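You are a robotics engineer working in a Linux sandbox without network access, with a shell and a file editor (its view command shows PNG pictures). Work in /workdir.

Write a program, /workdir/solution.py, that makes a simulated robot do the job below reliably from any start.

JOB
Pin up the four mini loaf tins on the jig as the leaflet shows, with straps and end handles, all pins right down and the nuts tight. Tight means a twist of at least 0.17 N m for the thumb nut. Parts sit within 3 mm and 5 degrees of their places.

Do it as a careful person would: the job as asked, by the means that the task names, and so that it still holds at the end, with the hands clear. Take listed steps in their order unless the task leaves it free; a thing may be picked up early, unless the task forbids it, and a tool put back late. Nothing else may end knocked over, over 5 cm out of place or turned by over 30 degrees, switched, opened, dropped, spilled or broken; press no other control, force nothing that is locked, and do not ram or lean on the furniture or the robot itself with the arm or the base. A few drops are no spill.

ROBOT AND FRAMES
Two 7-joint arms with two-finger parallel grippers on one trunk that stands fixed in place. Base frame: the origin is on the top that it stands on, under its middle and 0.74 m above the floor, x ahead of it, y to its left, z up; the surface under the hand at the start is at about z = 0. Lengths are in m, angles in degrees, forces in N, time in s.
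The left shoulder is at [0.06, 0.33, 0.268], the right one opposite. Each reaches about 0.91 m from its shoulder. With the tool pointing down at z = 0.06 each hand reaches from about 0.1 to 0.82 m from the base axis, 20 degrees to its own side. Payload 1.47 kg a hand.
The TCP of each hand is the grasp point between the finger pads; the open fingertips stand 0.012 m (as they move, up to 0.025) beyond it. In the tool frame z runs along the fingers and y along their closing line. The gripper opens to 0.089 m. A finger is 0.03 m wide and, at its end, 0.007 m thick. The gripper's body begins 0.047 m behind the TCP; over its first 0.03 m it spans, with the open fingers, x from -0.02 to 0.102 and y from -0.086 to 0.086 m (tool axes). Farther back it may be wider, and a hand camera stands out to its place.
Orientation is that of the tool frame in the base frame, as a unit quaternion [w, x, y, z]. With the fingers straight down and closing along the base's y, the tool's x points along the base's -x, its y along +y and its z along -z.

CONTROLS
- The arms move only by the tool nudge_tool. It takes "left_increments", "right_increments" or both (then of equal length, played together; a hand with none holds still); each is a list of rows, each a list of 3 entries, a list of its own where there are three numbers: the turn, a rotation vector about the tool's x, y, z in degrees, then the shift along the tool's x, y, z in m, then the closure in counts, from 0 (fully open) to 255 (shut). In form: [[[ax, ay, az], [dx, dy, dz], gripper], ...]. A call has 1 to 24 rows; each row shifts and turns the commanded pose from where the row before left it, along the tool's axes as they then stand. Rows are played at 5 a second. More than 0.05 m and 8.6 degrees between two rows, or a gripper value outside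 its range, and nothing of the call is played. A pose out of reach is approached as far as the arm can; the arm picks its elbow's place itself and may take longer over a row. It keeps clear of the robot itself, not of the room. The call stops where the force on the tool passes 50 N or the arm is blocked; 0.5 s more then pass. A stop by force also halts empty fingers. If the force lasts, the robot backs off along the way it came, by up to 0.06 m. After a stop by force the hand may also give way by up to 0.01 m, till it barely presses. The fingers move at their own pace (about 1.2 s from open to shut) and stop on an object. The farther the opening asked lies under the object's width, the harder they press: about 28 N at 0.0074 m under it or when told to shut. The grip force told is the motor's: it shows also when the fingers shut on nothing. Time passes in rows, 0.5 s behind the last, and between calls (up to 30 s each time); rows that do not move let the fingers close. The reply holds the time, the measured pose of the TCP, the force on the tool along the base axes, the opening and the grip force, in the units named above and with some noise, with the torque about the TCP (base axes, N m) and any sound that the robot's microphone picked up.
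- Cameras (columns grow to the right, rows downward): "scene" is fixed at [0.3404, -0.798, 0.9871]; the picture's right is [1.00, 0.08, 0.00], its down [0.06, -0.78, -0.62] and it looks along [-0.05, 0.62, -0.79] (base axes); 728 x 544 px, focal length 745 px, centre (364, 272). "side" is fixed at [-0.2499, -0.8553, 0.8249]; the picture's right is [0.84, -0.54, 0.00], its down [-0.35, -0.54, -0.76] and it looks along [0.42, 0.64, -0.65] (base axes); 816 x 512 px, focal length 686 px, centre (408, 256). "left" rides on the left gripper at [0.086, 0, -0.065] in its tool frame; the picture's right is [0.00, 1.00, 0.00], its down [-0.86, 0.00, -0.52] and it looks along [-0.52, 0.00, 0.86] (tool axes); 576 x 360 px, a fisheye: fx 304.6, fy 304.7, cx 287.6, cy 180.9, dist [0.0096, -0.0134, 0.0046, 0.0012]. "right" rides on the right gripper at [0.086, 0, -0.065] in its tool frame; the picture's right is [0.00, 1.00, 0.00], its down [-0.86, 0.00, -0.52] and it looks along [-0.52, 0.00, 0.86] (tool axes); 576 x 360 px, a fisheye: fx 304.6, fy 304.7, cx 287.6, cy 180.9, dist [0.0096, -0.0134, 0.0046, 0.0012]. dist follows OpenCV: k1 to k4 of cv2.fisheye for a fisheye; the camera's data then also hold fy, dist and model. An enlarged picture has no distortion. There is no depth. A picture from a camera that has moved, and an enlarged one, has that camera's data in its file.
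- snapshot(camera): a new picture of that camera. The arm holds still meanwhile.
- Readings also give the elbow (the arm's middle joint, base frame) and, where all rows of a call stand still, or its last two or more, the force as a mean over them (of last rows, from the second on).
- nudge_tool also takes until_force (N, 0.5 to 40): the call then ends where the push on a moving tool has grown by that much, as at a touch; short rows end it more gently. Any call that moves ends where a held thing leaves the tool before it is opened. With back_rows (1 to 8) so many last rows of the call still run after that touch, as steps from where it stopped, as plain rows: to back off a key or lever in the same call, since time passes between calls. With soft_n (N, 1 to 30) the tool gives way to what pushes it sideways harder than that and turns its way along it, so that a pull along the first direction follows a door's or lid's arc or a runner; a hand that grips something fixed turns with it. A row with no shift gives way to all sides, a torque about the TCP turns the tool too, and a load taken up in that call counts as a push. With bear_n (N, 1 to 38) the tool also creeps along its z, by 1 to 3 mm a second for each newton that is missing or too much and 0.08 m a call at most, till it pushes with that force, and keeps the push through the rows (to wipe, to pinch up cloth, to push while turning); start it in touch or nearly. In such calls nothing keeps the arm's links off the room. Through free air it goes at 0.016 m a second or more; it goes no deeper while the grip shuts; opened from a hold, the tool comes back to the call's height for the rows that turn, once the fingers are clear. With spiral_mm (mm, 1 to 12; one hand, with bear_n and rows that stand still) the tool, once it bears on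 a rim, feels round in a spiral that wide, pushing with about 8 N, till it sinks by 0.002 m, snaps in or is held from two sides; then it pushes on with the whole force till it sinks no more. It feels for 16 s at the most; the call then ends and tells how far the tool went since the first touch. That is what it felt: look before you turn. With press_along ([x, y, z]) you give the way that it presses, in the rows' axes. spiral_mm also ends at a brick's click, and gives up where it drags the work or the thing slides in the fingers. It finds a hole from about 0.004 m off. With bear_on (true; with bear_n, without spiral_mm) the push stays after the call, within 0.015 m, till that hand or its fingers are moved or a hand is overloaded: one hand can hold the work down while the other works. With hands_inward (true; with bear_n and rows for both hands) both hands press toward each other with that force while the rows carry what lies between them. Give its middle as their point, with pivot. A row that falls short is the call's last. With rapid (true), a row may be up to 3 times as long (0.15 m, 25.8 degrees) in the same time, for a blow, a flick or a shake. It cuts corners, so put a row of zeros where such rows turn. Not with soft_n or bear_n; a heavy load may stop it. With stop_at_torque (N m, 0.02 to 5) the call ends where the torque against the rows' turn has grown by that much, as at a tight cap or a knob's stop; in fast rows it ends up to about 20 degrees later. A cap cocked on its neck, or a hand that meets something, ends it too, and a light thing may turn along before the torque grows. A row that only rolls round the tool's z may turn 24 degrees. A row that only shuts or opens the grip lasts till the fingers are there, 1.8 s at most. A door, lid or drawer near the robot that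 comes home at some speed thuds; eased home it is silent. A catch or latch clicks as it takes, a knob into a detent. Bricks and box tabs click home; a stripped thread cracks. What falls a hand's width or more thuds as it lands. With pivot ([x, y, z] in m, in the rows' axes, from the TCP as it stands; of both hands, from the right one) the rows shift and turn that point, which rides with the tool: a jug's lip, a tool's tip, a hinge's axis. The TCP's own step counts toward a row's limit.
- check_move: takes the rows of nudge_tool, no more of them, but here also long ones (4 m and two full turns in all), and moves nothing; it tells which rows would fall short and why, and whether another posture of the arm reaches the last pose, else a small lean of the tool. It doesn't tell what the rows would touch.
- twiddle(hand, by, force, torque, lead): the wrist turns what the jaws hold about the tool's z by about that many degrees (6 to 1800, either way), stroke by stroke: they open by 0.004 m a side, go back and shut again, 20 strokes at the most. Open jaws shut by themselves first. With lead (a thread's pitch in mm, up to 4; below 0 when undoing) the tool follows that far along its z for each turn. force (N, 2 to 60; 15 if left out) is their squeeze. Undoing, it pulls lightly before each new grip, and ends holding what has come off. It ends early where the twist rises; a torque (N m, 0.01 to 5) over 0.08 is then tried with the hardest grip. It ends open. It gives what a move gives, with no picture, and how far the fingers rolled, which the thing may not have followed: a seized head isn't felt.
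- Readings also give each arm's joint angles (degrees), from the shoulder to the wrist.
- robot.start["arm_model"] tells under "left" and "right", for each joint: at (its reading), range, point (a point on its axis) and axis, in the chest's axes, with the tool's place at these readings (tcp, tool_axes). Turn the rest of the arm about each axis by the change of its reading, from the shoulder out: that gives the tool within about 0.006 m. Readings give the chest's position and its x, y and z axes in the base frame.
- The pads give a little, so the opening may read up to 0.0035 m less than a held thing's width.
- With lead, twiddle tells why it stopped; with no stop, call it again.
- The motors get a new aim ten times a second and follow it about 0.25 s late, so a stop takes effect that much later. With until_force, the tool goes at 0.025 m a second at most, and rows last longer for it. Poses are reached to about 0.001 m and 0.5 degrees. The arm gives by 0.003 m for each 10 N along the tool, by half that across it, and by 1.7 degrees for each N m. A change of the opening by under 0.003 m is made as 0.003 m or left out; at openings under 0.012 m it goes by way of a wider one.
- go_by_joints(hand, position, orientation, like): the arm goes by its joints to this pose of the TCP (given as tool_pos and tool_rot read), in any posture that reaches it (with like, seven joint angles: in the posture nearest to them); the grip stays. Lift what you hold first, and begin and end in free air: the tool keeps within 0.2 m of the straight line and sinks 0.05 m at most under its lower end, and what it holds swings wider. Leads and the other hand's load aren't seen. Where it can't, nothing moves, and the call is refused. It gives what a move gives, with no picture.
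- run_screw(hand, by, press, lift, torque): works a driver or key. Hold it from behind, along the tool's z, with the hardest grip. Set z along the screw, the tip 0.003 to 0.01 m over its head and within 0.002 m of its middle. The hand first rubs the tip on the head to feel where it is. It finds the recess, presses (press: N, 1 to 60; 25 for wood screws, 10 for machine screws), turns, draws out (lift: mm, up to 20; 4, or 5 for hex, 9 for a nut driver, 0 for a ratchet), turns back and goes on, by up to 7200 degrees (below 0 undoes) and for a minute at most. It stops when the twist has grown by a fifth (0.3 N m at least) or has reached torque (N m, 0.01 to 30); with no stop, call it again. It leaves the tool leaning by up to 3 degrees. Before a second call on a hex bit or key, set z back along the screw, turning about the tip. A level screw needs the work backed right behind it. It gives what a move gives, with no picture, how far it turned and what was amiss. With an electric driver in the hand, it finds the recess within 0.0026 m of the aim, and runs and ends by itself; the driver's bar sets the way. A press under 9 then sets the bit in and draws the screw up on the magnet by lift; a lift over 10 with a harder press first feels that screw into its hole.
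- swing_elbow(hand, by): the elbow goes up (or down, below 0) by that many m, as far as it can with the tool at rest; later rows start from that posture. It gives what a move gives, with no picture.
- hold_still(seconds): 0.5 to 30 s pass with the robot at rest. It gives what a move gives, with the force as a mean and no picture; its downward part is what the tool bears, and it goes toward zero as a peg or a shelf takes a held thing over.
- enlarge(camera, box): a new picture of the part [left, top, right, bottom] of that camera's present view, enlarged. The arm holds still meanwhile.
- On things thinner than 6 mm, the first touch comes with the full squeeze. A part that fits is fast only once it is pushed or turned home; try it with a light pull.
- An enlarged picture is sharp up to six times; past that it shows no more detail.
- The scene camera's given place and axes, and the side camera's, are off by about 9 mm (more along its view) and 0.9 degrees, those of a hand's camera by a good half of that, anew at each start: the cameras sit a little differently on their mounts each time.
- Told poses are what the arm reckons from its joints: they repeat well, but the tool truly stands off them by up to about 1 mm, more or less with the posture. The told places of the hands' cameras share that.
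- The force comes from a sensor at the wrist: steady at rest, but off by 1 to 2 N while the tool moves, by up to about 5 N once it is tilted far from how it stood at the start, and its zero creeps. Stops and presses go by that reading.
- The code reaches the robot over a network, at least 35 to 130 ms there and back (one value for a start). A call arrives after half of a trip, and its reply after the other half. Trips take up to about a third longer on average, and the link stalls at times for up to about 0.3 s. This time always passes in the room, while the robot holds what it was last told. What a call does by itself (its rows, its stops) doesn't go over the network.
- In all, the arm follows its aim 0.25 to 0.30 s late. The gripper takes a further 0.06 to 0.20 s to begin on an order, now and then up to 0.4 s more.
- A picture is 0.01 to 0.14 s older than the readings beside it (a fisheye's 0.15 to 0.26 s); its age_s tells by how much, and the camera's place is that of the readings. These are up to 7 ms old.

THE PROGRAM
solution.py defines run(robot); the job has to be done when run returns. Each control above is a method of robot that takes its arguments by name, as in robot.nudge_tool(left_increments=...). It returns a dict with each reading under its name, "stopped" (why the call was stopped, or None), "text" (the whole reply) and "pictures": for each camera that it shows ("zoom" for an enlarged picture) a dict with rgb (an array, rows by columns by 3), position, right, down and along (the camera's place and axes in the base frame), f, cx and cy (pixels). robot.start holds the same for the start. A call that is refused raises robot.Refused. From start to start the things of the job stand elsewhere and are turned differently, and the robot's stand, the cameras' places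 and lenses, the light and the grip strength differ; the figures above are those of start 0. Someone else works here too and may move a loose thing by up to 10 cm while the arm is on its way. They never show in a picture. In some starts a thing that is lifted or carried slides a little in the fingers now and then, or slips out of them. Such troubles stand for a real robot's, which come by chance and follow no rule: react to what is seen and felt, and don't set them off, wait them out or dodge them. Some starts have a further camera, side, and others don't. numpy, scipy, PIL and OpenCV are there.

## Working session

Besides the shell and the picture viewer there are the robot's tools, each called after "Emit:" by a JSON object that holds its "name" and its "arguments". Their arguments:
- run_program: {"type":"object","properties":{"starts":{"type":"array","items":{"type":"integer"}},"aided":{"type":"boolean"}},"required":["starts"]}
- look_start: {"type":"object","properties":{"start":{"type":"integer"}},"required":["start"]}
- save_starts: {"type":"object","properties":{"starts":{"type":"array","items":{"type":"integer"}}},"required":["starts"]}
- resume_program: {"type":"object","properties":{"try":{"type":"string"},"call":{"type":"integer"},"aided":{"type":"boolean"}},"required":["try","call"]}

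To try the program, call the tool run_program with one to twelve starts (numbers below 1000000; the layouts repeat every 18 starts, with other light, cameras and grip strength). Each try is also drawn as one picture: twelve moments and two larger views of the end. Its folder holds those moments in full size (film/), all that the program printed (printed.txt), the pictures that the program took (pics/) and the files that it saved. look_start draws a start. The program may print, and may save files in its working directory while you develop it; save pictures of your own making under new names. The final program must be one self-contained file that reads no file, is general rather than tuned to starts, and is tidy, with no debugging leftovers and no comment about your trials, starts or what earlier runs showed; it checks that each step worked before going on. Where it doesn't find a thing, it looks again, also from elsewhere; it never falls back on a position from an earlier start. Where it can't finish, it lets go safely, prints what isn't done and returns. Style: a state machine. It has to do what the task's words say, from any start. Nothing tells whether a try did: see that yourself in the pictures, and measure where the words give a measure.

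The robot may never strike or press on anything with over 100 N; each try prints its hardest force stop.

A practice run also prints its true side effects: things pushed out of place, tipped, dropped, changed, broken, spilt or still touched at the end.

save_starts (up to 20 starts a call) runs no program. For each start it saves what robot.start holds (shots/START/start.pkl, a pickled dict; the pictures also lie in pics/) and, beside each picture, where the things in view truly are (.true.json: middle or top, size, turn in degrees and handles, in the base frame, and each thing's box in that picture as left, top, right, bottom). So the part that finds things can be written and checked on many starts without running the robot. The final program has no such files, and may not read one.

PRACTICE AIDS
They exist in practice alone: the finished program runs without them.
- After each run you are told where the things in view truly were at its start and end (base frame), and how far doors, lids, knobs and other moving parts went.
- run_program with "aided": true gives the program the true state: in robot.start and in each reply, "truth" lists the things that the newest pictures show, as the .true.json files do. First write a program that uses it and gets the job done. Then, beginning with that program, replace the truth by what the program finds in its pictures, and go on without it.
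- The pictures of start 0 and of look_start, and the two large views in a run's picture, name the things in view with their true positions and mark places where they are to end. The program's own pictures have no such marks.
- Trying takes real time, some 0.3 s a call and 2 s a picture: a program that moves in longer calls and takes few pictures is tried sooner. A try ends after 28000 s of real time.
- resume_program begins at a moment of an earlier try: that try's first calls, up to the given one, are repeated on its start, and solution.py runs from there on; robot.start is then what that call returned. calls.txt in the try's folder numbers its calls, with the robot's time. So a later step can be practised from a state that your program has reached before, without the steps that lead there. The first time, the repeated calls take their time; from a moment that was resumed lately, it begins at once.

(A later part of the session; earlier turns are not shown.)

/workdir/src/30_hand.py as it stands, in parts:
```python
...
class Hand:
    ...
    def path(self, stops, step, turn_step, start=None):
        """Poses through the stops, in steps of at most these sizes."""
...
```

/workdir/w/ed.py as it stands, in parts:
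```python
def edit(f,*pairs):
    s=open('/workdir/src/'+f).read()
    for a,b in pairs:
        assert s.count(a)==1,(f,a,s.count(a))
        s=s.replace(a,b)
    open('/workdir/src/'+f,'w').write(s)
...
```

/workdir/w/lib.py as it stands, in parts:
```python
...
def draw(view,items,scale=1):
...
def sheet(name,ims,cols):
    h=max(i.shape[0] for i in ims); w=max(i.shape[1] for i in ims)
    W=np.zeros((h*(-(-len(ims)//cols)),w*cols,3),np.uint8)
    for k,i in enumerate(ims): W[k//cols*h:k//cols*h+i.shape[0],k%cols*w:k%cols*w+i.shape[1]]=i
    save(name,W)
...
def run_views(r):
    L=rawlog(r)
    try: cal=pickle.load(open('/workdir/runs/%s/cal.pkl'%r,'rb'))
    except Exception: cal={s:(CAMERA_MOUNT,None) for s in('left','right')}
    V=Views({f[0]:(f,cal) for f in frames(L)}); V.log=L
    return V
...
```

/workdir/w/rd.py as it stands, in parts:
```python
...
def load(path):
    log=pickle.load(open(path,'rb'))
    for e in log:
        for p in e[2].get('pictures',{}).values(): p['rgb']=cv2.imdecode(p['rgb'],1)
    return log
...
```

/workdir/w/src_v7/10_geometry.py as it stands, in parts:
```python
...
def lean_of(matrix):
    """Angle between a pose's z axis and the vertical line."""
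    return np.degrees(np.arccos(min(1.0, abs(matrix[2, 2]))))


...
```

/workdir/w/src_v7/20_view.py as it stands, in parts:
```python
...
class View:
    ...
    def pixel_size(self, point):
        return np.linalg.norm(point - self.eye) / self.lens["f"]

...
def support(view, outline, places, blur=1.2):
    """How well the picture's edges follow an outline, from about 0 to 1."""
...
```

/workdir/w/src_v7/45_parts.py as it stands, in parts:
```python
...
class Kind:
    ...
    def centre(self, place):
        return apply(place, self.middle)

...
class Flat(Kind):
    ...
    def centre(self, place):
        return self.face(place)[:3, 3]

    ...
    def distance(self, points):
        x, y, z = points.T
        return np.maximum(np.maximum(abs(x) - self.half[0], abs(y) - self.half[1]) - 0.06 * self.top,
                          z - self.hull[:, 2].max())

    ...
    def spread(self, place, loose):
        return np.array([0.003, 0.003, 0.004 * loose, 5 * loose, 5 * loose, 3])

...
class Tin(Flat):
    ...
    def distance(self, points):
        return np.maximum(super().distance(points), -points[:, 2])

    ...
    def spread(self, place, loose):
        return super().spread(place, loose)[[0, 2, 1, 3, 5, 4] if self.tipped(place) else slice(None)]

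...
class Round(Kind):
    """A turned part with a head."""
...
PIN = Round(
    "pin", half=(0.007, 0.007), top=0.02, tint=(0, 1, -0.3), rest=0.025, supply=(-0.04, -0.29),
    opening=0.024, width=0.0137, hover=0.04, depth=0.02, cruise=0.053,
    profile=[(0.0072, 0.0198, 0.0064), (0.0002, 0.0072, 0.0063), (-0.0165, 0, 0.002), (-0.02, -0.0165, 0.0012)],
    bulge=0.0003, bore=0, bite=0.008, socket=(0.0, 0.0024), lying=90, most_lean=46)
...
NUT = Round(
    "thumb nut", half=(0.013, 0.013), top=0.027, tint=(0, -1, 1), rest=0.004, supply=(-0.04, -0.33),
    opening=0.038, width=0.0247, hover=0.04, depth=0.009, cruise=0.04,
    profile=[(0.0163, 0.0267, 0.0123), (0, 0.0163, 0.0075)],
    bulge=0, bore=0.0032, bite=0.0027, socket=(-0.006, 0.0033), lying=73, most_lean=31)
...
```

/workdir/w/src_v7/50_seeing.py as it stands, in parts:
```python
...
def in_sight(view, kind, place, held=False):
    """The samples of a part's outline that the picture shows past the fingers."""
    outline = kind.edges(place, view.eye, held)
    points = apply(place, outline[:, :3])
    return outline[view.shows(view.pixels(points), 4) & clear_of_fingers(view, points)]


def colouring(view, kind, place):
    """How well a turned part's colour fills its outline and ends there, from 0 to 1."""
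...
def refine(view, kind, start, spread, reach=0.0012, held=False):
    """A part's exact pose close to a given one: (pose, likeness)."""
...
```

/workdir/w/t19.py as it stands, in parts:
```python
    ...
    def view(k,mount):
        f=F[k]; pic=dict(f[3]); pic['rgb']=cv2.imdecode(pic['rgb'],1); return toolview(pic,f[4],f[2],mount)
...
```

View /workdir/w/v1.png

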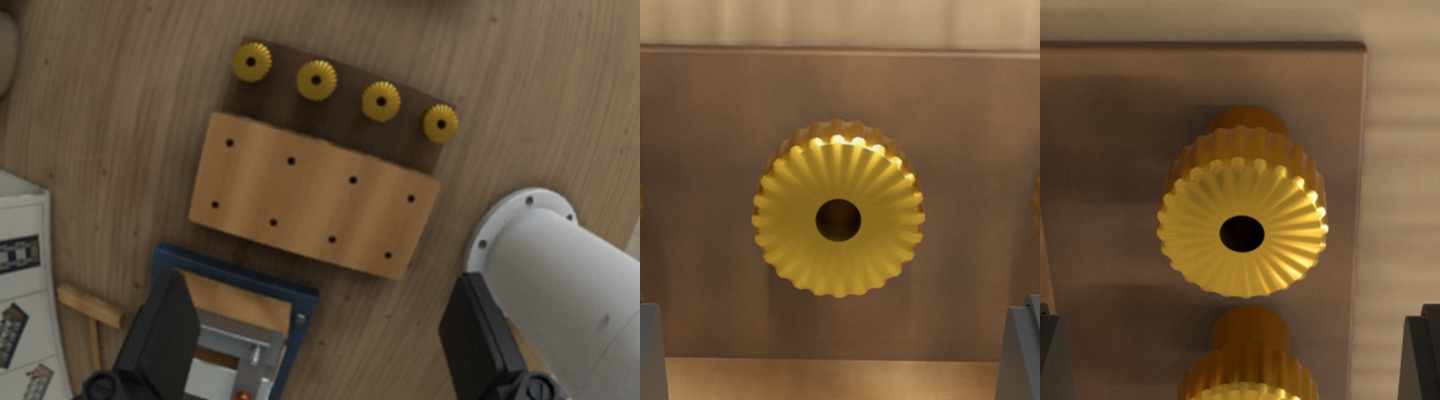

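```bash
cd /workdir; cat src/20_view.py src/50_seeing.py
```

```text
# ---------------------------------------------------------------------------
# Pictures and outline fitting
# ---------------------------------------------------------------------------

CAMERA_MOUNT = (pose((0.086, 0, -0.0648), (0, -31.13, 0)) @ pose(turn=(0, 0, 90)))


def colour_channels(rgb):
    """Log brightness, log red/green and log green/blue."""
    r, g, b = np.moveaxis(np.log(rgb.astype(np.float32) + 14), -1, 0)
    return np.stack([(r + g + b) / 3, r - g, g - b], -1)


def edge_field(channels, blur, floor):
    """Edge directions as doubled-angle vectors whose length saturates at 1."""
    smooth = cv2.GaussianBlur(channels * np.float32([1, 1.5, 1.5]), (0, 0), blur)
    dx = cv2.Sobel(smooth, cv2.CV_32F, 1, 0) / 8
    dy = cv2.Sobel(smooth, cv2.CV_32F, 0, 1) / 8
    xx, yy, xy = (dx * dx).sum(-1), (dy * dy).sum(-1), (dx * dy).sum(-1)
    return np.stack([xx - yy, 2 * xy], -1) / (xx + yy + floor ** 2)[..., None]


def lookup(image, pixels):
    """Bilinear samples of an image at pixels of any leading shape."""
    flat_pixels = pixels.reshape(-1, 2).astype(np.float32)
    count = len(flat_pixels)
    rows = np.zeros((-(-count // 2048) * 2048, 2), np.float32)
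    rows[:count] = flat_pixels
    values = cv2.remap(image, rows.reshape(-1, 2048, 2), None, cv2.INTER_LINEAR,
                       borderMode=cv2.BORDER_REPLICATE)
    return values.reshape(len(rows), -1)[:count].reshape(*pixels.shape[:-1], -1)


def project(lens, points):
    """Pixels of points that are given in the camera's own frame."""
    x, y, z = np.moveaxis(points, -1, 0)
    if lens.get("model") == "fisheye":
        radius = np.maximum(np.hypot(x, y), 1e-9)
        angle = np.arctan2(radius, z)
        scale = angle * np.polyval([*lens["dist"][::-1], 1], np.minimum(angle, 1.3) ** 2) / radius
    else:
        scale = 1 / np.maximum(z, 1e-4)
    return np.stack([lens["f"] * x * scale + lens["cx"],
                     lens.get("fy", lens["f"]) * y * scale + lens["cy"]], -1)


class View:
    """A hand camera's picture with the tool's pose and opening at that moment."""

    def __init__(self, picture, tool, mount, opening):
        self.lens = picture
        self.tool = tool
        self.opening = opening
        self.camera = tool @ mount
        self.channels = colour_channels(picture["rgb"])
        self._fields = {}

    @property
    def eye(self):
        return self.camera[:3, 3]

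    def pixels(self, points):
        return project(self.lens, (points - self.eye) @ self.camera[:3, :3])

    def shows(self, pixels, margin=2):
        rows, columns = self.channels.shape[:2]
        return ((pixels >= margin) & (pixels <= [columns - 1 - margin, rows - 1 - margin])).all(-1)

    def pixel_size(self, point):
        return np.linalg.norm(point - self.eye) / self.lens["f"]

    def colours(self, points):
        return lookup(self.channels, self.pixels(points))

    def field(self, blur):
        if blur not in self._fields:
            self._fields[blur] = edge_field(self.channels, blur, 0.022 / blur)
        return self._fields[blur]

    def plan(self, frame, half_x, half_y, step):
        """The picture redrawn on a pose's xy plane: colours, points, coverage."""
        x, y = np.meshgrid(np.arange(-half_x, half_x + step / 2, step),
                           np.arange(-half_y, half_y + step / 2, step))
        points = apply(frame, np.stack([x, y, np.zeros_like(x)], -1))
        pixels = self.pixels(points)
        return lookup(self.channels, pixels), points, self.shows(pixels)


def circle(x, y, z, radius, count=24, weight=1.0, start=0.0, sweep=360.0):
    """Outline samples: rows of point (3), tangent (3) and weight."""
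    a = np.radians(start + sweep * (np.arange(count) + 0.5) / count)
    one = np.ones(count)
    return np.stack([x + radius * np.cos(a), y + radius * np.sin(a), z * one,
                     -np.sin(a), np.cos(a), 0 * one, weight * one], -1)


def line(first, last, count=12, weight=0.3):
    first, last = np.array(first, float), np.array(last, float)
    points = first + np.linspace(0, 1, count)[:, None] * (last - first)
    tangent = (last - first) / np.linalg.norm(last - first)
    return np.hstack([points, np.tile([*tangent, weight], (count, 1))])


def trace(view, outline, places):
    """Pixels and unit normals of an outline at one pose or a stack of them."""
    axes = np.swapaxes(places[..., :3, :3], -1, -2)
    points = outline[:, :3] @ axes + places[..., None, :3, 3]
    pixels = view.pixels(points)
    along = view.pixels(points + 1e-4 * outline[:, 3:6] @ axes) - pixels
    along /= np.linalg.norm(along, axis=-1, keepdims=True) + 1e-12
    return pixels, along[..., ::-1] * [1, -1]


def support(view, outline, places, blur=1.2):
    """How well the picture's edges follow an outline, from about 0 to 1."""
    pixels, normals = trace(view, outline, places)
    nx, ny = normals[..., 0], normals[..., 1]
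    field = lookup(view.field(blur), pixels)
    agreement = field[..., 0] * (nx * nx - ny * ny) + field[..., 1] * 2 * nx * ny
    seen = view.shows(pixels)
    return (np.maximum(agreement, -0.3) * seen).sum(-1) / np.maximum(seen.sum(-1), 0.5 * len(outline))


def nearest_edges(view, pixels, normals, reach):
    """Offsets along the normals to the best edge within reach, and its strength."""
    steps = np.arange(-np.ceil(reach) - 2, np.ceil(reach) + 2.1, 0.5)
    across = pixels[:, None] + steps[:, None] * normals[:, None]
    along = normals[:, None, ::-1] * [1, -1]
    profile = sum(lookup(view.channels, across + k * along) for k in (-1, 0, 1)) / 3
    slope = np.linalg.norm((profile[:, 4:] - profile[:, :-4]) * [1, 1.5, 1.5], axis=-1)
    steps = steps[2:-2]
    peaks = (slope[:, 1:-1] >= slope[:, :-2]) & (slope[:, 1:-1] >= slope[:, 2:])
    strength = slope[:, 1:-1] ** 2 / (slope[:, 1:-1] ** 2 + 0.1 ** 2)
    merit = peaks * strength * np.exp(-0.5 * (steps[1:-1] / reach) ** 2)
    best = merit.argmax(1)
    rows = np.arange(len(pixels))
    before, top, after = (slope[rows, best + k] for k in range(3))
    fine = np.clip(0.5 * (before - after) / (before - 2 * top + after - 1e-9), -0.5, 0.5)
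    return steps[best + 1] + 0.5 * fine, merit[rows, best] * view.shows(pixels)


def fit(view, outline, place, spread, reach, prior=None):
    """Refines a pose until the outline lies on the picture's edges.

    spread: how far the pose may be from `prior` (three lengths, three angles,
    in its own axes).  reach: how far from the outline edges are sought.
    """
    prior = place if prior is None else prior
    spread = np.maximum(spread, 1e-7)
    relative = inverse(prior) @ place
    state = np.r_[relative[:3, 3], turn_of(relative)] / spread

    def placed(values):
        return prior @ pose(values[:3] * spread[:3], values[3:] * spread[3:])

    reach = max(reach / view.pixel_size(apply(place, outline[:, :3].mean(0))), 1.5)
    for _ in range(7):
        pixels, normals = trace(view, outline, placed(state))
        offsets, strength = nearest_edges(view, pixels, normals, reach)
        slopes = np.stack([((view.pixels(apply(placed(state + 1e-3 * unit), outline[:, :3])) - pixels)
                            * normals).sum(-1) / 1e-3 for unit in np.eye(6)], -1)
        change = np.zeros(6)
        for _ in range(4):
            misfit = (offsets - slopes @ change) / (0.4 * reach)
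            weights = outline[:, 6] * strength / (1 + misfit ** 2)
            change = np.linalg.solve(slopes.T * weights @ slopes + np.eye(6),
                                     slopes.T * weights @ offsets - state)
        state = state + change
        reach = max(0.65 * reach, 1.5)
    return placed(state)


def shifts(reach, step):
    """A square grid of level shifts, as poses."""
    steps = np.arange(-reach, reach + step / 2, step)
    return pose(list(product(steps, steps, [0])))


def locate(view, outline, place, reach, turn=0.0):
    """Finds an outline near an expected pose in its plane: (pose, support)."""
    size = view.pixel_size(apply(place, outline[:, :3].mean(0)))
    step = max(size, reach / 20)
    tries = place @ shifts(reach, step)
    best = tries[support(view, outline, tries, 1.2 if step < 1.6 * size else 2.4).argmax()]
    found = fit(view, outline, best, (0.003, 0.003, 0, 0, 0, turn), max(1.5 * step, 0.0005))
    return found, support(view, outline, found)


def peaks(response, least, window):
    """Rows and columns of a map's local maxima, the strongest first."""
    tops = (response >= cv2.dilate(response, np.ones((window, window)))) & (response > least)
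    rows, columns = np.nonzero(tops)
    order = np.argsort(-response[rows, columns])
    return list(zip(rows[order], columns[order]))


# ---------------------------------------------------------------------------
# Seeing the parts
# ---------------------------------------------------------------------------


def in_sight(view, kind, place, held=False):
    """The samples of a part's outline that the picture shows past the fingers."""
    outline = kind.edges(place, view.eye, held)
    points = apply(place, outline[:, :3])
    return outline[view.shows(view.pixels(points), 4) & clear_of_fingers(view, points)]


def colouring(view, kind, place):
    """How well a turned part's colour fills its outline and ends there, from 0 to 1."""
    grid = shifts(0.021, 0.0015)[:, :3, 3]
    points = kind.centre(place) + grid @ view.camera[:3, :3].T
    points = points[view.shows(view.pixels(points)) & clear_of_fingers(view, points)]
    distance = kind.passing(*(apply(inverse(place), p) for p in (points, view.eye)), kind.profile[:2])
    tint = view.colours(points) @ kind.tint
    inside, ring = tint[distance < -0.0007], tint[(distance > 0.0012) & (distance < 0.004)]
    if min(len(inside), len(ring)) < 10:
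        return 0.0
    high, low = np.median(inside), np.median(ring)
    agreement = np.mean(inside > low + 0.3 * (high - low)) - np.mean(ring > low + 0.6 * (high - low))
    return max(agreement, 0) * np.clip((high - low) / 0.25, 0, 1)


def likeness(view, kind, place, held=False):
    """Support for a part: each group of its edges must show, but for the grey
    shank of a pin that is held over a grey strap."""
    outline = in_sight(view, kind, place, held)
    weights, counts = np.unique(outline[:, 6], return_counts=True)
    if counts[weights == 1].sum() < (8 if held else 14):
        return 0.0
    blur = 1.2 * np.clip(round(0.0003 / view.pixel_size(place[:3, 3])), 1, 3)
    groups = weights[counts >= 6]
    scores = np.array([support(view, outline[outline[:, 6] == weight], place, blur) for weight in groups])
    score = min(scores.mean(), 1.25 * scores[(groups != SHANK) | (not held)].min())
    if isinstance(kind, Round) and not held:
        return np.sqrt(max(score, 0)) * colouring(view, kind, place)
    return score


def glimpses(view, kind, astray):
    """Rough middles and headings of the patches that have a part's colour and size.
    A flat part that is astray may lie on its like, where only its edges show."""
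    square = isinstance(kind, Flat)
    step, margin = (0.003 if square else 0.002), 0.008
    height = (0.012 if astray else kind.rest) + kind.middle[2]
    above = view.eye[2] - height
    middle = view.eye[:2] + 0.5 * above * view.camera[:2, 2] / max(-view.camera[2, 2], 0.5)
    reach = np.clip(1.3 * above, 0.2, 0.42)
    colours, points, seen = view.plan(flat(*middle, height), reach, reach, step)
    tint = colours @ np.float32(kind.tint)
    tint = np.clip(np.where(seen, tint - np.median(tint[seen]), 0), -0.1, 0.6).astype(np.float32)
    field = np.float32(edge_field(colours, 0.7, 0.03) * seen[..., None])
    count = int((np.hypot(*kind.half) + margin) / step)
    x, y = np.meshgrid(*[np.arange(-count, count + 1) * step] * 2)
    yaws = np.arange(0, 180, np.degrees(0.008 / kind.half[0])) if square else [0.0]

    def mean(image, mask):
        return cv2.filter2D(image, -1, np.float32(mask / mask.sum()))

    by_colour, by_edges = [], []
    for yaw in yaws:
        u, v, _ = np.moveaxis(apply(flat(0, 0, 0, -yaw), np.stack([x, y, 0 * x], -1)), -1, 0)
        ends, sides = abs(u) - kind.half[0], abs(v) - kind.half[1]
        outside = np.maximum(ends, sides) if square else np.hypot(u, v) - kind.half[0]
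        masks = outside <= 0, (outside > 0) & (outside <= margin)
        on_face, on_rim = (mean(tint, mask) for mask in masks)
        variance = sum(mean(tint ** 2, mask) for mask in masks) / 2 - (on_face + on_rim) ** 2 / 4
        by_colour.append((on_face - on_rim) / 2 / np.sqrt(np.maximum(variance, 0) + 0.05 ** 2))
        if square and astray:
            along = field @ np.float32([np.cos(np.radians(2 * yaw)), np.sin(np.radians(2 * yaw))])
            rim = abs(outside) < 0.6 * step
            by_edges.append(np.min([mean(along, rim & (ends > sides))]
                                   + [mean(-along, rim & (ends < sides) & (v * side > 0)) for side in (-1, 1)], 0))
    return [(points[row, column], yaws[matches[:, row, column].argmax()])
            for matches, most in ((np.array(by_colour), 24), (np.array(by_edges), 8)) if len(matches)
            for row, column in peaks(matches.max(0), 0.4, 2 * int(kind.half[1] / step) + 1)[:most]]


def resting_poses(view, kind, point, yaw, bench, astray):
    """The poses in which a part might rest with its middle seen at a point: as
    it is laid out or, if parts are astray, any way up on whatever is there."""
    poses = []
    for attitude in kind.attitudes(yaw, astray):
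        for level in bench.levels if astray else [kind.rest]:
            middle = kind.centre(attitude)
            height = level + middle[2] - kind.footing(attitude)
            seen = point + (view.eye - point) * (height - point[2]) / (view.eye[2] - point[2])
            place = pose(seen - middle) @ attitude
            on_its_block = kind is PIN and level == kind.rest and lean_of(place) < 10
            if not astray or (kind.sunk(place) == on_its_block and bench.bears(apply(place, kind.hull), level)
                              and bench.holds_up(kind, place, 0.008)):
                poses.append(place)
    return poses


def sift(view, kind, outline, starts, spread, seed):
    """A pose near the starts whose outline follows the picture's edges.  The best
    of many random tries are varied again and again, by less and less."""
    random, middle = np.random.default_rng(seed), pose(kind.middle)
    groups = [outline[outline[:, 6] == weight] for weight in np.unique(outline[:, 6])]
    best = np.array(starts) @ middle
    for scale in (1, 0.7, 0.5, 0.35, 0.25, 0.15):
        steps = random.normal(size=(2500, 6)) * spread * scale
        tries = best[random.integers(len(best), size=len(steps))] @ pose(steps[:, :3], steps[:, 3:])
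        blur = 1.2 * np.clip(round(0.0015 * scale / view.pixel_size(best[0, :3, 3])), 1, 8)
        scores = sum(support(view, group[::1 + len(group) // 36], tries @ inverse(middle), blur) for group in groups)
        sight = view.eye - tries[:, :3, 3]
        edge_on = (sight * tries[:, :3, 2]).sum(1) < 0.2 * np.linalg.norm(sight, axis=1)
        best = tries[np.argsort(edge_on * isinstance(kind, Flat) - scores)[:80]]
    return best[0] @ inverse(middle)


def refine(view, kind, start, spread, reach=0.0012, held=False):
    """A part's exact pose close to a given one: (pose, likeness)."""
    outline = in_sight(view, kind, start, held)
    if len(outline) < 20:
        return start, 0.0
    found = fit(view, outline, start, spread, reach)
    return found, likeness(view, kind, found, held)


def pin_down(view, kind, starts, reach, bench=None):
    """A resting part's exact pose near one of the expected ones: (pose, likeness).
    With a bench, the part may lean on what is there; of two poses that fit alike,
    the plainer one wins."""
    size, loose = view.pixel_size(starts[0][:3, 3]), bench is not None
    step = max(1.3 * size, reach / (5 if len(starts) > 2 else 9))
    blur = 1.2 * np.clip(round(step / size), 1, 4)
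    arcs = np.arange(-int(reach / step), int(reach / step) + 1) * step if isinstance(kind, Flat) else [0]
    leads = []
    for start in starts:
        outline = in_sight(view, kind, start)
        if len(outline) >= 20:
            tries = np.vstack([shifts(reach, step) @ turned(start, np.degrees(arc / kind.half[0])) for arc in arcs])
            scores = support(view, outline[::1 + len(outline) // 70], tries, blur)
            leads.append((scores.max(), tries[scores.argmax()]))
    leads = [lead for _, lead in sorted(leads, key=lambda entry: -entry[0])[:8]]
    if loose and isinstance(kind, Flat):
        spread = (0.005, 0.005, 0.005, 5, *[0.25 / kind.half[0]] * 2)
        leads += [sift(view, kind, kind.outline, starts, spread, seed) for seed in range(3)]

    def possible(place):
        seated = isinstance(kind, Round) and in_line(view, kind, bench.seated(kind), kind.centre(place))
        return bench.holds_up(kind, place, 0.005) and not seated

    best = starts[0], 0.0
    for lead in leads:
        oddness = loose * (lead[2, 2] < 0.99999) * (0.05 if isinstance(kind, Flat) else 0.03)
        looseness = 0.07 if isinstance(kind, Flat) else 0.12
        for freedom in range(1 + loose):
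            lead, score = refine(view, kind, lead, kind.spread(lead, freedom), max(1.2 * step, 0.0007))
            if not loose or possible(lead):
                doubt = oddness + max(looseness * freedom, 0.08 * (isinstance(kind, Round) and kind.needs_prop(lead)))
                best = max(best, (lead, score - doubt), key=lambda entry: entry[1])
    return best


def looks_like_metal(view, kind, place):
    """Whether a flat part's face in a wide picture is greyer than the bench."""
    points = [(u * kind.half[0], v * kind.half[1], 0) for u in np.linspace(-0.8, 0.8, 9) for v in (-0.5, 0.5)]
    wood = np.percentile(view.channels[::8, ::8] @ GREY, 25)
    return np.median(view.colours(apply(kind.face(place), points)) @ GREY) > wood + 0.14


def in_line(view, kind, places, point):
    """Whether the line of sight to a point meets a part in any of these poses."""
    ray = (point - view.eye) / np.linalg.norm(point - view.eye)
    for place in places:
        reach = (kind.centre(place) - view.eye) @ ray + np.linspace(-0.03, 0.03, 41) * isinstance(kind, Round)
        if kind.distance(apply(inverse(place), view.eye + reach[:, None] * ray)).min() < 0.002:
            return True
    return False


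def spot(view, kind, bench, closer=None):
    """The loose parts of a kind that a picture shows.  Parts that are astray are
    made out in enlarged pictures, which `closer` takes."""
    astray = closer is not None
    seated = bench.seated(kind)
    found = [(place, 1.0) for place in seated]

    def distinct(least):
        parts = []
        for place, score in sorted(found, key=lambda entry: -entry[1]):
            if score > least and not any(kind.overlap(other, place) for other in parts):
                parts.append(place)
        return parts

    for point, yaw in glimpses(view, kind, astray):
        sure = distinct(0.8)
        if len(sure) == COUNTS[kind]:
            break
        if view.shows(view.pixels(point), 12) and bench.in_range(point) and not in_line(view, kind, sure, point):
            plain = resting_poses(view, kind, point, yaw, bench, False)
            place, score = plain[0], 0.0
            if not astray:
                place, score = pin_down(view, kind, plain, 0.008)
            elif looks_like_metal(view, kind, place) if isinstance(kind, Flat) else colouring(view, kind, place) > 0.3:
                starts = resting_poses(view, kind, point, yaw, bench, True) or plain
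                place, score = pin_down(closer(place, 0.028), kind, starts, 0.008, bench)
            if isinstance(kind, Round) or looks_like_metal(view, kind, place):
                found.append((place, score))
    return distinct(0.64)[len(seated):]


def in_grip(view, kind, expected):
    """A held part's pose, which may have slid between the pads: (pose, likeness)."""
    swivel = 0.1 / kind.half[0] * isinstance(kind, Flat)
    spread = (0.002, 0.0007, 0.002, 1, 2, swivel)
    near, outline = refine(view, kind, expected, spread, held=True), in_sight(view, kind, expected, True)
    if near[1] > 0.85 or len(outline) < 20:
        return near
    sunk = [shifted(expected, z=-depth) for depth in np.arange(0, 0.0121, 0.001)]
    leads = [sunk[support(view, outline, np.array(sunk), 2.4).argmax()]]
    leads += [sift(view, kind, outline, sunk, (0.005, 0.0007, 0.002, 1, 6, swivel), seed) for seed in range(3)]
    fits = [near] + [refine(view, kind, lead, spread, held=True) for lead in leads]
    doubts = [0, 0.03] + [0.1 if isinstance(kind, Flat) else 0.2] * 3
    return max(((place, score - doubt) for (place, score), doubt in zip(fits, doubts)), key=lambda entry: entry[1])


def sight_socket(view, kind, seat):
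    """The seat shifted onto the hole that a pin or a nut goes to, where that shows."""
    height, radius = kind.socket
    hole = shifted(seat, z=height)
    sight = view.eye - hole[:3, 3]
    if sight[2] < 0.5 * np.linalg.norm(sight):
        return seat
    hole = flat(*hole[:3, 3], bearing(sight))
    found, score = locate(view, circle(0, 0, 0, radius, 24, 1, -110, 220), hole, 0.002)
    return shifted(seat, *(found - hole)[:2, 3]) if score > 0.6 and gap(found, hole) < 0.0025 else seat
```

```bash
cd /workdir; cat src/45_parts.py; cat w/lib.py
```

```text
# ---------------------------------------------------------------------------
# The parts.  A part's frame has z up, as it sits on the jig, from the face that
# it rests on there; x runs along a flat part's length.
# ---------------------------------------------------------------------------

FINGER_HALF_WIDTH = 0.015
FINGERTIP = 0.025
SHANK = 0.6     # the weight that marks a shank's edges


@dataclass(eq=False)
class Kind:
    name: str
    half: tuple             # half length and half width of its top face
    top: float              # height of that face
    tint: tuple             # the mix of colour channels that sets it off from wood
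    rest: float             # its height where it is laid out
    supply: tuple           # where on the bench, from the jig, the search begins
    opening: float          # of the fingers that go round it
    width: float            # of the fingers that hold it
    hover: float            # distance from which it is looked at before the grip
    depth: float            # how far it goes down into or over its seat
    cruise: float           # height at which it is carried over the bench

    def lowest(self, place):
        return apply(place, self.hull)[:, 2].min()

    def highest(self, place):
        return apply(place, self.hull)[:, 2].max()

    def sunk(self, place):
        """Whether it stands with a shank in a hole."""
        return place[2, 2] > 0.95 and self.hull[:, 2].min() < 0

    def footing(self, place):
        """The height of what a part in this pose rests on."""
        return place[2, 3] if self.sunk(place) else self.lowest(place)

    def on_table(self, roll, pitch):
        attitude = pose(turn=(roll, pitch, 0))
        return shifted(attitude, z=-self.lowest(attitude))

    def centre(self, place):
        return apply(place, self.middle)

    def span(self, place):
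        """The opening of the fingers that hold it in a pose."""
        return self.width


@dataclass(eq=False)
class Flat(Kind):
    """A part made of sheet."""
    period: int             # turn after which it looks the same
    outline: np.ndarray     # edges seen from above; those of weight 1 tell it apart
    tips: list              # where the fingertips may go, the best first
    tilts: tuple            # how the fingers may lean
    leans: list             # (roll, pitch) with which it may lie against things

    def __post_init__(self):
        self.middle, self.pinched = (0, 0, self.top), self.tips[0]
        self.hull = np.array([(u * self.half[0], v * self.half[1], z) for u in np.linspace(-1, 1, 5)
                              for v in (-1, 1) for z in (0, self.outline[:, 2].max())])

    most_lean = 60          # of the fingers that set it down

    def edges(self, place, eye, held):
        return self.outline

    def face(self, place):
        """The pose of the face that is up."""
        return place @ pose(self.middle)

    def centre(self, place):
        return self.face(place)[:3, 3]

    def steady(self, place):
        return lean_of(place) < 42

    def distance(self, points):
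        x, y, z = points.T
        return np.maximum(np.maximum(abs(x) - self.half[0], abs(y) - self.half[1]) - 0.06 * self.top,
                          z - self.hull[:, 2].max())

    def overlap(self, a, b):
        return (abs(apply(inverse(self.face(a)), self.centre(b))[:2]) < 1.7 * np.array(self.half)).all()

    def attitudes(self, yaw, astray):
        return [flat(0, 0, 0, yaw + turn) @ pose(turn=(*lean, 0)) for turn in range(0, self.period, 180)
                for lean in [(0, 0)] + self.leans * astray]

    def spread(self, place, loose):
        return np.array([0.003, 0.003, 0.004 * loose, 5 * loose, 5 * loose, 3])

    def grips(self, part):
        """(effort, the part's pose, the tool's pose in its frame) for each way to take it."""
        for tip, facing, tilt in product(self.tips, (0, 180), self.tilts):
            yield (abs(tilt) / 40 + (tip != self.tips[0]), part,
                   fingers_down(tip, facing, tilt) @ pose((0.009 * np.sign(tilt), 0, -FINGERTIP)))

    def laid_by(self, part):
        """How it comes to rest on the bench, and how it is let go for that."""
        return pose(), pose()


class Tin(Flat):
    """A loaf tin, which may also have tipped onto one of its flared sides; its +y is then up."""

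    corners = np.array([(u * x, v * y, z) for u, v in product((-1, 1), repeat=2)
                        for x, y, z in ((0.056, 0.028, 0), (0.051, 0.023, 0.042))])
    side_outline = np.vstack([*(line((u * 0.055, 0.026, 0.005), (u * 0.0515, 0.023, 0.037), 8, 1) for u in (-1, 1)),
                              line((-0.05, 0.027, -0.0003), (0.05, 0.027, -0.0003), 20, 0.5),
                              line((-0.046, 0.0225, 0.042), (0.046, 0.0225, 0.042), 20, 0.4)])

    @staticmethod
    def tipped(place):
        return place[2, 1] > 0.9

    def lowest(self, place):
        return apply(place, self.corners)[:, 2].min()

    def highest(self, place):
        return apply(place, self.corners)[:, 2].max()

    def span(self, place):
        return self.top if self.tipped(place) else self.width

    def edges(self, place, eye, held):
        return self.side_outline if self.tipped(place) else self.outline

    def face(self, place):
        return place @ pose((0, 0.025, 0.021), (-90, 0, 0)) if self.tipped(place) else super().face(place)

    def steady(self, place):
        return self.tipped(place) or super().steady(place)

    def distance(self, points):
        return np.maximum(super().distance(points), -points[:, 2])

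    def attitudes(self, yaw, astray):
        return super().attitudes(yaw, astray) + [flat(0, 0, 0, yaw + turn) @ pose(turn=(96.8, 0, 0))
                                                 for turn in (0, 180) * astray]

    def spread(self, place, loose):
        return super().spread(place, loose)[[0, 2, 1, 3, 5, 4] if self.tipped(place) else slice(None)]

    def grips(self, part):
        """A tipped tin is taken between its rim and its bottom."""
        turn = pose((0, -0.01, 0.021), (-90, 0, 0)) if self.tipped(part) else pose()
        return ((effort, part, turn @ grip) for effort, _, grip in super().grips(part))

    def laid_by(self, part):
        """A tipped tin is rolled on the edge of its rim until it topples back."""
        return pose(), self.on_table(35 * self.tipped(part), 0)


@dataclass(eq=False)
class Round(Kind):
    """A turned part with a head."""
    profile: list           # cylinders (low, high, radius), the head first
    bulge: float            # how far the head's flanks stand out beyond its rims
    bore: float             # radius of a hole along its axis, or 0
    bite: float             # how far the fingertips go past the head's middle
    socket: tuple           # height and radius of the hole that shows its seat
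    lying: float            # its lean when it lies on its side
    most_lean: float        # of the fingers that set it down

    period = 45

    def __post_init__(self):
        self.middle = self.pinched = (0, 0, np.mean(self.profile[0][:2]))
        self.hull = np.vstack([circle(0, 0, z, radius, 8, start=-22.5)[:, :3]
                               for low, high, radius in self.profile for z in (low, high)])

    def edges(self, place, eye, held):
        """The rims and flanks that show from an eye point."""
        eye = apply(inverse(place), eye)
        profile = [part for part in self.profile if held or part[0] >= 0 or not self.sunk(place)]
        side = np.cross((0, 0, 1), eye) / np.hypot(*eye[:2])
        slant = np.hypot(*eye[:2]) / np.linalg.norm(eye)
        edges = []
        for index, (low, high, radius) in enumerate(profile):
            weight, girth = (1, 0.5, SHANK, SHANK)[index], radius + self.bulge * (index < 2)
            edges += [line(flank + (0, 0, low + 0.001), flank + (0, 0, high - 0.001),
                           round(slant * (high - low) / 0.0012), weight)
                      for flank in (girth * side, -girth * side)]
            edges += [circle(0, 0, z, radius, 28, weight) for z in (low, high) if radius > 0.003]
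        edges = np.vstack(edges)
        edges = edges[self.passing(edges[:, :3], eye, profile) > -0.0003]
        if self.bore and slant < 0.9:
            edges = np.vstack([edges, circle(0, 0, self.top * (eye[2] > 0), self.bore, 20, 0.9)])
        return edges

    def distance(self, points, profile=None):
        radial, z = np.hypot(points[..., 0], points[..., 1]), points[..., 2]
        return np.min([np.max([radial - radius, low - z, z - high], 0)
                       for low, high, radius in profile or self.profile], 0)

    def passing(self, points, eye, profile):
        """How closely the lines of sight through points pass the part."""
        along = np.linspace(-0.04, 0.04, 81)[:, None, None] * eye / np.linalg.norm(eye)
        return self.distance(points + along, profile).min(0)

    def overlap(self, a, b):
        return np.linalg.norm((self.centre(a) - self.centre(b))[:2]) < 1.55 * self.half[0]

    def attitudes(self, yaw, astray):
        ways = [*product(range(0, 360, 15), {90, self.lying}), (0, 180),
                *product(range(0, 360, 24), (24, 42, 60, 110, 130))]
        return [flat(0, 0, 0, turn) @ pose(turn=(0, lean, 0)) for turn, lean in [(0, 0)] + ways * astray]

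    def needs_prop(self, place):
        """Whether it could not stay in a pose without leaning on something."""
        lean = np.degrees(np.arccos(np.clip(place[2, 2], -1, 1)))
        return min(abs(lean - steady) for steady in (0, self.lying, 90, 180)) > 8

    def spread(self, place, loose):
        height = 0.003 * loose
        if abs(place[2, 2]) > 0.95:
            return np.array([0.003, 0.003, height, 5 * loose, 5 * loose, 0])
        if self.needs_prop(place):
            return np.array([0.002, 0.002, 0.002, 10, 10, 0])
        return np.array([height, 0.003, 0.003, 8, 12 * loose, 0])

    def grips(self, part):
        """(effort, the part's pose, the tool's pose in its frame) for each way to take it.
        A part that must be stood up is taken aslant, in a corner of the pads."""
        centre, upright = self.centre(part), part[2, 2] > 0.95
        if abs(part[2, 2]) > 0.95:
            facings = range(0, 360, 45)
        else:
            facings = bearing(part[:3, 2]) + np.array([0, 180])
        room = centre[2] - self.footing(part) - 0.0007
        bite = self.bite if upright else 0.0045
        holds = [(0, 0), (15, None), (-15, None)]
        if not upright:
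            holds += [(0, -0.009), (0, 0.009), (35, None), (45, None), (55, None)]
        for facing in facings:
            for tilt, aside in holds:
                if aside is None:
                    sine, cosine = abs(np.sin(np.radians(tilt))), np.cos(np.radians(tilt))
                    aside = np.sign(tilt) * np.clip(FINGER_HALF_WIDTH - (room - bite * cosine) / sine, 0, 0.0115)
                tool = fingers_down(centre, facing, tilt) @ pose((aside, 0, bite - FINGERTIP))
                frame = part @ flat(0, 0, 0, bearing(tool[:3, 1] @ part[:3, :3]) - 90)
                yield abs(tilt) / 60 + 20 * abs(aside), frame, inverse(frame) @ tool

    def laid_by(self, part):
        """How it comes to rest on the bench, and how it is let go for that:
        one that stands on its head is leant over until it topples."""
        return self.on_table(0, self.lying), self.on_table(0, 110 if part[2, 2] < -0.95 else self.lying)


def holes(places, z, radius):
    return np.vstack([circle(x, 0, z, radius) for x in places])


def long_edge(half_x, y, z, count=12):
    return line((0.004 - half_x, y, z), (half_x - 0.004, y, z), count, 0.05)


def end_edges(half_x, low_y, high_y, z):
    return np.vstack([line((x, low_y + 0.004, z), (x, high_y - 0.004, z), 6, 0.05)
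                      for x in (-half_x, half_x)])


def leans(rolls, pitches):
    return ([(sign * roll, 0) for roll in rolls for sign in (-1, 1)]
            + [(0, sign * pitch) for pitch in pitches for sign in (-1, 1)])


GREY = (0, -1, -1)

TIN = Tin(
    "tin", half=(0.051, 0.023), top=0.042, tint=GREY, rest=0.0, supply=(-0.03, 0.3),
    opening=0.063, width=0.05, hover=0.07, depth=0.04, cruise=0.05, period=180,
    outline=np.vstack([holes(ROWS, 0.042, 0.0024), end_edges(0.051, -0.023, 0.023, 0.041),
                       long_edge(0.051, -0.023, 0.041), long_edge(0.051, 0.023, 0.041)]),
    tips=[(x, 0, 0.021) for x in (0, 0.022, -0.022)], tilts=(0, 15, -15, 30, -30),
    leans=leans((15, 30), (10, 20, 30)))
STRAP = Flat(
    "strap", half=(0.189, 0.01), top=0.0025, tint=GREY, rest=0.0142, supply=(0.14, 0),
    opening=0.028, width=0.02, hover=0.06, depth=0.021, cruise=0.03, period=180,
    outline=np.vstack([holes(FORMERS, 0.0025, 0.0024), holes(STUDS, 0.0025, 0.0033),
                       end_edges(0.189, -0.01, 0.01, 0.0025),
                       long_edge(0.189, -0.01, 0.0025, 48), long_edge(0.189, 0.01, 0.0025, 48)]),
    tips=[(x, y, -0.0027) for x in (0, 0.078, -0.078) for y in (0, 0.002, -0.002)],
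    tilts=(0,), leans=leans((), (3,)))
PIN = Round(
    "pin", half=(0.007, 0.007), top=0.02, tint=(0, 1, -0.3), rest=0.025, supply=(-0.04, -0.29),
    opening=0.024, width=0.0137, hover=0.04, depth=0.02, cruise=0.053,
    profile=[(0.0072, 0.0198, 0.0064), (0.0002, 0.0072, 0.0063), (-0.0165, 0, 0.002), (-0.02, -0.0165, 0.0012)],
    bulge=0.0003, bore=0, bite=0.008, socket=(0.0, 0.0024), lying=90, most_lean=46)
HANDLE = Flat(                          # its lip stands on the +y side
    "end handle", half=(0.048, 0.016), top=0.0025, tint=GREY, rest=0.0, supply=(0.15, -0.3),
    opening=0.016, width=0.0023, hover=0.06, depth=0.018, cruise=0.04, period=360,
    outline=np.vstack([holes(ROWS, 0.0025, 0.0033), end_edges(0.048, -0.013, 0.019, 0.0025),
                       long_edge(0.048, -0.013, 0.0025), long_edge(0.041, 0.0178, 0.017)]),
    tips=[(0, 0.0178, 0.006)], tilts=(0, 15, -15), leans=leans((15, 30), (10, 20)))
NUT = Round(
    "thumb nut", half=(0.013, 0.013), top=0.027, tint=(0, -1, 1), rest=0.004, supply=(-0.04, -0.33),
    opening=0.038, width=0.0247, hover=0.04, depth=0.009, cruise=0.04,
    profile=[(0.0163, 0.0267, 0.0123), (0, 0.0163, 0.0075)],
    bulge=0, bore=0.0032, bite=0.0027, socket=(-0.006, 0.0033), lying=73, most_lean=31)

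# The leaflet's steps: each part with its seat on the jig.
STEPS = ([(TIN, flat(0, y, 0.018)) for y in FORMERS]
         + [(STRAP, flat(x, 0, 0.06, 90)) for x in ROWS]
         + [(PIN, flat(x, y, 0.0625)) for y in FORMERS for x in ROWS]
         + [(HANDLE, flat(0, y, 0.0625, 0 if y > 0 else 180)) for y in STUDS]
         + [(NUT, flat(x, y, 0.071)) for y in STUDS for x in ROWS])
COUNTS = Counter(kind for kind, _ in STEPS)
NUT_TRAVEL = 0.0063     # from set on to tight
NUT_TORQUE = 0.25
import glob,pickle,sys
for f in sorted(glob.glob('/workdir/src/*.py')): exec(compile(open(f).read(),f,'exec'),globals())
sys.path.insert(0,'/workdir/w')
from rd import load,save
np.set_printoptions(precision=4,suppress=True,linewidth=200)
def toolview(pic,reading,side,mount):
    axes=np.eye(4); axes[:3,:3]=np.stack([pic['right'],pic['down'],pic['along']],-1)
    return View(pic,pose(reading[side+'_tool_pos'],turn_of(axes@inverse(CAMERA_MOUNT))),mount,reading[side+"_width"])
def frames(log):
    reading=log[0][2]
    for i,(n,k,d,_) in enumerate(log):
        if 'left_tool_pos' in d: reading=d
        if n in('snapshot','enlarge') and k['camera'] in('left','right'):
            yield i,n,k['camera'],list(d['pictures'].values())[0],reading,d.get('truth')
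def draw(view,items,scale=1):
    im=cv2.resize(view.lens['rgb'],None,fx=scale,fy=scale,interpolation=cv2.INTER_CUBIC)
    for outline,place,text,col in items:
        px=(view.pixels(apply(place,outline[:,:3]))+0.5)*scale-0.5
        for p in px:
            if np.all(np.abs(p)<5000): cv2.circle(im,tuple(int(round(v*16)) for v in p),14,col,-1,cv2.LINE_AA,4)
        c=px.mean(0)
        if text and np.all(np.abs(c)<5000): cv2.putText(im,text,tuple(int(v) for v in c),0,0.45,col,1,cv2.LINE_AA)
    return im
def sheet(name,ims,cols):
    h=max(i.shape[0] for i in ims); w=max(i.shape[1] for i in ims)
    W=np.zeros((h*(-(-len(ims)//cols)),w*cols,3),np.uint8)
    for k,i in enumerate(ims): W[k//cols*h:k//cols*h+i.shape[0],k%cols*w:k%cols*w+i.shape[1]]=i
    save(name,W)
def rawlog(r): return pickle.load(open('/workdir/runs/%s/log.pkl'%r,'rb'))
class Views(dict):
    def __getitem__(s,k):
        f,cal=dict.__getitem__(s,k); pic=dict(f[3]); pic['rgb']=cv2.imdecode(pic['rgb'],1)
        return (toolview(pic,f[4],f[2],cal[f[2]][0]),cal[f[2]][1],f[5],f[4][f[2]+'_width'],f[1])
    def kind(s,k): return dict.__getitem__(s,k)[0][1]
def run_views(r):
    L=rawlog(r)
    try: cal=pickle.load(open('/workdir/runs/%s/cal.pkl'%r,'rb'))
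    except Exception: cal={s:(CAMERA_MOUNT,None) for s in('left','right')}
    V=Views({f[0]:(f,cal) for f in frames(L)}); V.log=L
    return V
def ortho(view,jig,x0,x1,y0,y1,z,res=0.0005):
    y,x=np.meshgrid(np.arange(y1,y0,-res),np.arange(x1,x0,-res))
    px=view.pixels(apply(jig,np.stack([x,y,0*x+z],-1))).astype(np.float32)
    im=cv2.remap(view.lens['rgb'],px,None,cv2.INTER_CUBIC); im=np.clip(255*(im/255.)**0.7,0,255).astype(np.uint8)
    for g in np.arange(np.ceil(x0/.02)*.02,x1,.02):
        r=int(round((x1-g)/res)); im[r:r+1,::4]=(0,255,255); cv2.putText(im,'%d'%round(g*1000),(0,r),0,.35,(255,255,0))
    for g in np.arange(np.ceil(y0/.02)*.02,y1,.02):
        c=int(round((y1-g)/res)); im[::4,c:c+1]=(0,255,255); cv2.putText(im,'%d'%round(g*1000),(c,10),0,.35,(255,255,0))
    cv2.putText(im,'z=%g eye %s'%(z,np.round(apply(inverse(jig),view.eye),2)),(30,im.shape[0]-5),0,.45,(255,255,255))
    return im
def desc(bench,kind,p): return '(%.3f %.3f z%.0f l%.0f y%.0f)'%(*apply(inverse(bench.jig),kind.centre(p))[:2],1000*kind.footing(p),np.degrees(np.arccos(np.clip(p[2,2],-1,1))),yaw_of(p) if abs(p[2,2])>.8 else bearing(-p[:3,2]))
def replay_closer(V,k):
    ks=[]; j=k+1
    while j in V and V.kind(j)=='enlarge': ks.append(j); j+=1
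    views=[V[j][0] for j in ks]; wide=V[k][0]
    def closer(place,reach):
        def offc(v): 
            h,w=v.channels.shape[:2]; return np.abs((v.pixels(place[:3,3])-(w/2,h/2))/(w,h)).max()
        best=min(views,key=offc,default=None)
        return best if best is not None and offc(best)<0.3 else wide
    return closer
def astray_searches(run):
    import re
    out=[]; n=0; V=run_views(run); snaps=[k for k in V if V.kind(k)=='snapshot']
    for l in open('/workdir/runs/%s/out.txt'%run):
        m=re.search(r'======== (\d+) ',l)
        if m: n=int(m.group(1))
        m=re.match(r'\s+#(\d+) spot(.*)',l)
        if m:
            k=max(s for s in snaps if s<=int(m.group(1)))
            if k<int(m.group(1)): out.append((k,n,m.group(2).strip()))
    return V,out
```

```bash
cd /workdir/w; cat > q25.py <<'E'
from lib import *
V=run_views('032_start198'); N=pickle.load(open('/workdir/runs/032_start198/notes.pkl','rb'))
ims=[]
for note in N:
    if note[1]!='look': continue
    i,_,kn,starts,(p,sc)=note; view=V[i][0]
    o=in_sight(view,NUT,p); w,c=np.unique(o[:,6],return_counts=True)
    blur = 1.2 * np.clip(round(0.0003 / view.pixel_size(p[:3, 3])), 1, 3)
    print(i,sc,w,c,[round(float(support(view,o[o[:,6]==x],p,blur)),2) for x in w],colouring(view,NUT,p))
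    ims.append(draw(view,[(o[o[:,6]==x],p,'',col) for x,col in zip(w,[(255,0,0),(0,255,0),(0,0,255)])]))
sheet('v1.png',ims,2)
E
python3 q25.py; grep -h " look " ../runs/02[458]_*/out.txt | awk '{print $3}' | sort -n | head -40 | tr '\n' ' '
```

```text
16 0.42572904594886557 [0.5 0.9 1. ] [ 7 20 38] [0.15, 0.97, 0.64] 0.9705882352941176
31 0.7864107436711415 [0.5 0.9 1. ] [15 20 35] [0.86, 0.99, 0.71] 0.8510715684628728
0.00 0.04 0.07 0.19 0.20 0.38 0.47 0.49 0.49 0.50 0.50 0.50 0.51 0.51 0.52 0.52 0.52 0.52 0.52 0.53 0.53 0.56 0.56 0.56 0.56 0.56 0.56 0.56 0.56 0.56 0.57 0.57 0.58 0.58 0.59 0.60 0.60 0.60 0.60 0.60 
```

View /workdir/w/v1.png

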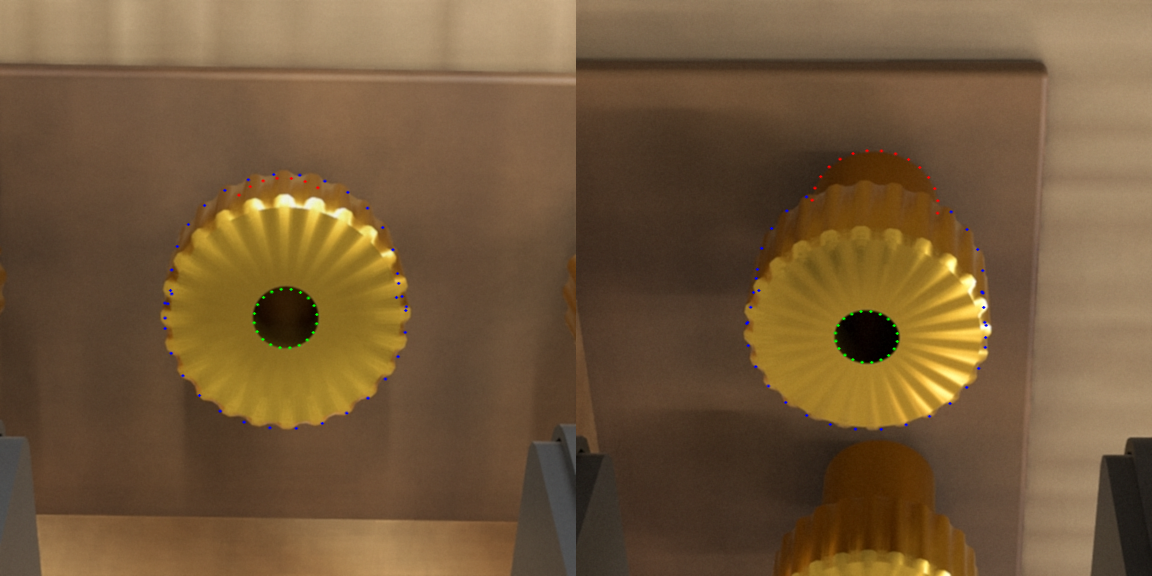

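```bash
cd /workdir/w; cat > q26.py <<'E'
from lib import *
import os
old=Round.passing
def new(self, points, eye, profile):
    rays = (eye - points) / np.linalg.norm(eye - points, axis=-1, keepdims=True)
    return self.distance(points + np.linspace(-0.04, 0.04, 81)[:, None, None] * rays, profile).min(0)
out={}
for r in sorted(glob.glob('../runs/028_*')+glob.glob('../runs/032_*')+glob.glob('../runs/026_*'))[int(sys.argv[1])::2]:
    r=os.path.basename(r); V=run_views(r); N=pickle.load(open('/workdir/runs/%s/notes.pkl'%r,'rb'))
    for i,what,kn,starts,(p,sc) in N:
        kind={'pin':PIN,'thumb nut':NUT}.get(kn)
        if not kind or i not in V: continue
        view=V[i][0]; res=[]
        for f in(old,new):
            Round.passing=f
            if what=='look': res.append(refine(view,kind,p,kind.spread(p,0),0.0007))
            else: res.append(refine(view,kind,p,(0.002, 0.0007, 0.002, 1, 2, 0),held=True))
        d=1000*np.linalg.norm(kind.centre(res[0][0])-kind.centre(res[1][0]))
        out.setdefault((what,kn),[]).append((res[0][1],res[1][1],d))
        if abs(res[0][1]-res[1][1])>0.12 or d>0.5: print(r,i,what,kn,'%.2f %.2f -> %.2f d %.2f lean %.0f'%(sc,res[0][1],res[1][1],d,lean_of(p)))
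for k,v in out.items():
    v=np.array(v); print(k,len(v),'old',np.percentile(v[:,0],[0,5,50]).round(2),'new',np.percentile(v[:,1],[0,5,50]).round(2),'d',np.percentile(v[:,2],[50,95,100]).round(2))
E
(python3 q26.py 0 > o0.txt &  python3 q26.py 1 > o1.txt; wait); cat o0.txt o1.txt
```

```text
028_start180 422 look thumb nut 0.61 0.62 -> 0.84 d 0.04 lean 0
028_start182 375 in_grip pin 0.79 0.78 -> 0.85 d 0.68 lean 0
028_start186 432 in_grip thumb nut 0.81 0.81 -> 0.80 d 0.93 lean 0
032_start198 16 look thumb nut 0.43 0.42 -> 0.88 d 0.01 lean 0
('look', 'pin') 50 old [0.84 0.85 0.89] new [0.82 0.84 0.89] d [0.01 0.04 0.07]
('in_grip', 'pin') 47 old [0.71 0.74 0.81] new [0.71 0.74 0.83] d [0.01 0.19 0.68]
('look', 'thumb nut') 22 old [0.42 0.63 0.84] new [0.78 0.78 0.87] d [0.01 0.04 0.1 ]
('in_grip', 'thumb nut') 21 old [0.6  0.76 0.87] new [0.59 0.78 0.87] d [0.04 0.4  0.93]
028_start185 434 look thumb nut 0.71 0.68 -> 0.87 d 0.03 lean 0
028_start187 322 in_grip pin 0.82 0.82 -> 0.84 d 1.02 lean 0
028_start198 658 in_grip thumb nut 0.25 0.45 -> 0.30 d 0.32 lean 25
028_start198 663 in_grip thumb nut 0.27 0.30 -> 0.31 d 0.81 lean 25
('look', 'pin') 48 old [0.82 0.83 0.9 ] new [0.8  0.84 0.9 ] d [0.01 0.09 0.21]
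('in_grip', 'pin') 49 old [0.67 0.7  0.81] new [0.67 0.7  0.82] d [0.02 0.14 1.02]
('look', 'thumb nut') 24 old [0.67 0.7  0.8 ] new [0.67 0.76 0.83] d [0.01 0.08 0.1 ]
('in_grip', 'thumb nut') 26 old [0.17 0.21 0.88] new [0.11 0.22 0.88] d [0.03 0.3  0.81]
```

```bash
cd /workdir/w; cat > e41.py <<'E'
from ed import *
edit('45_parts.py',('''        along = np.linspace(-0.04, 0.04, 81)[:, None, None] * eye / np.linalg.norm(eye)
        return self.distance(points + along, profile).min(0)
''','''        rays = (eye - points) / np.linalg.norm(eye - points, axis=-1, keepdims=True)
        return self.distance(points + np.linspace(-0.04, 0.04, 81)[:, None, None] * rays, profile).min(0)
'''))
E
python3 e41.py; cp -r ../src src_v8; ./build.sh dev "BUDGET=9000; CALLS=2500; STEP_CALLS=600"
```

```text
2287 solution.py
```

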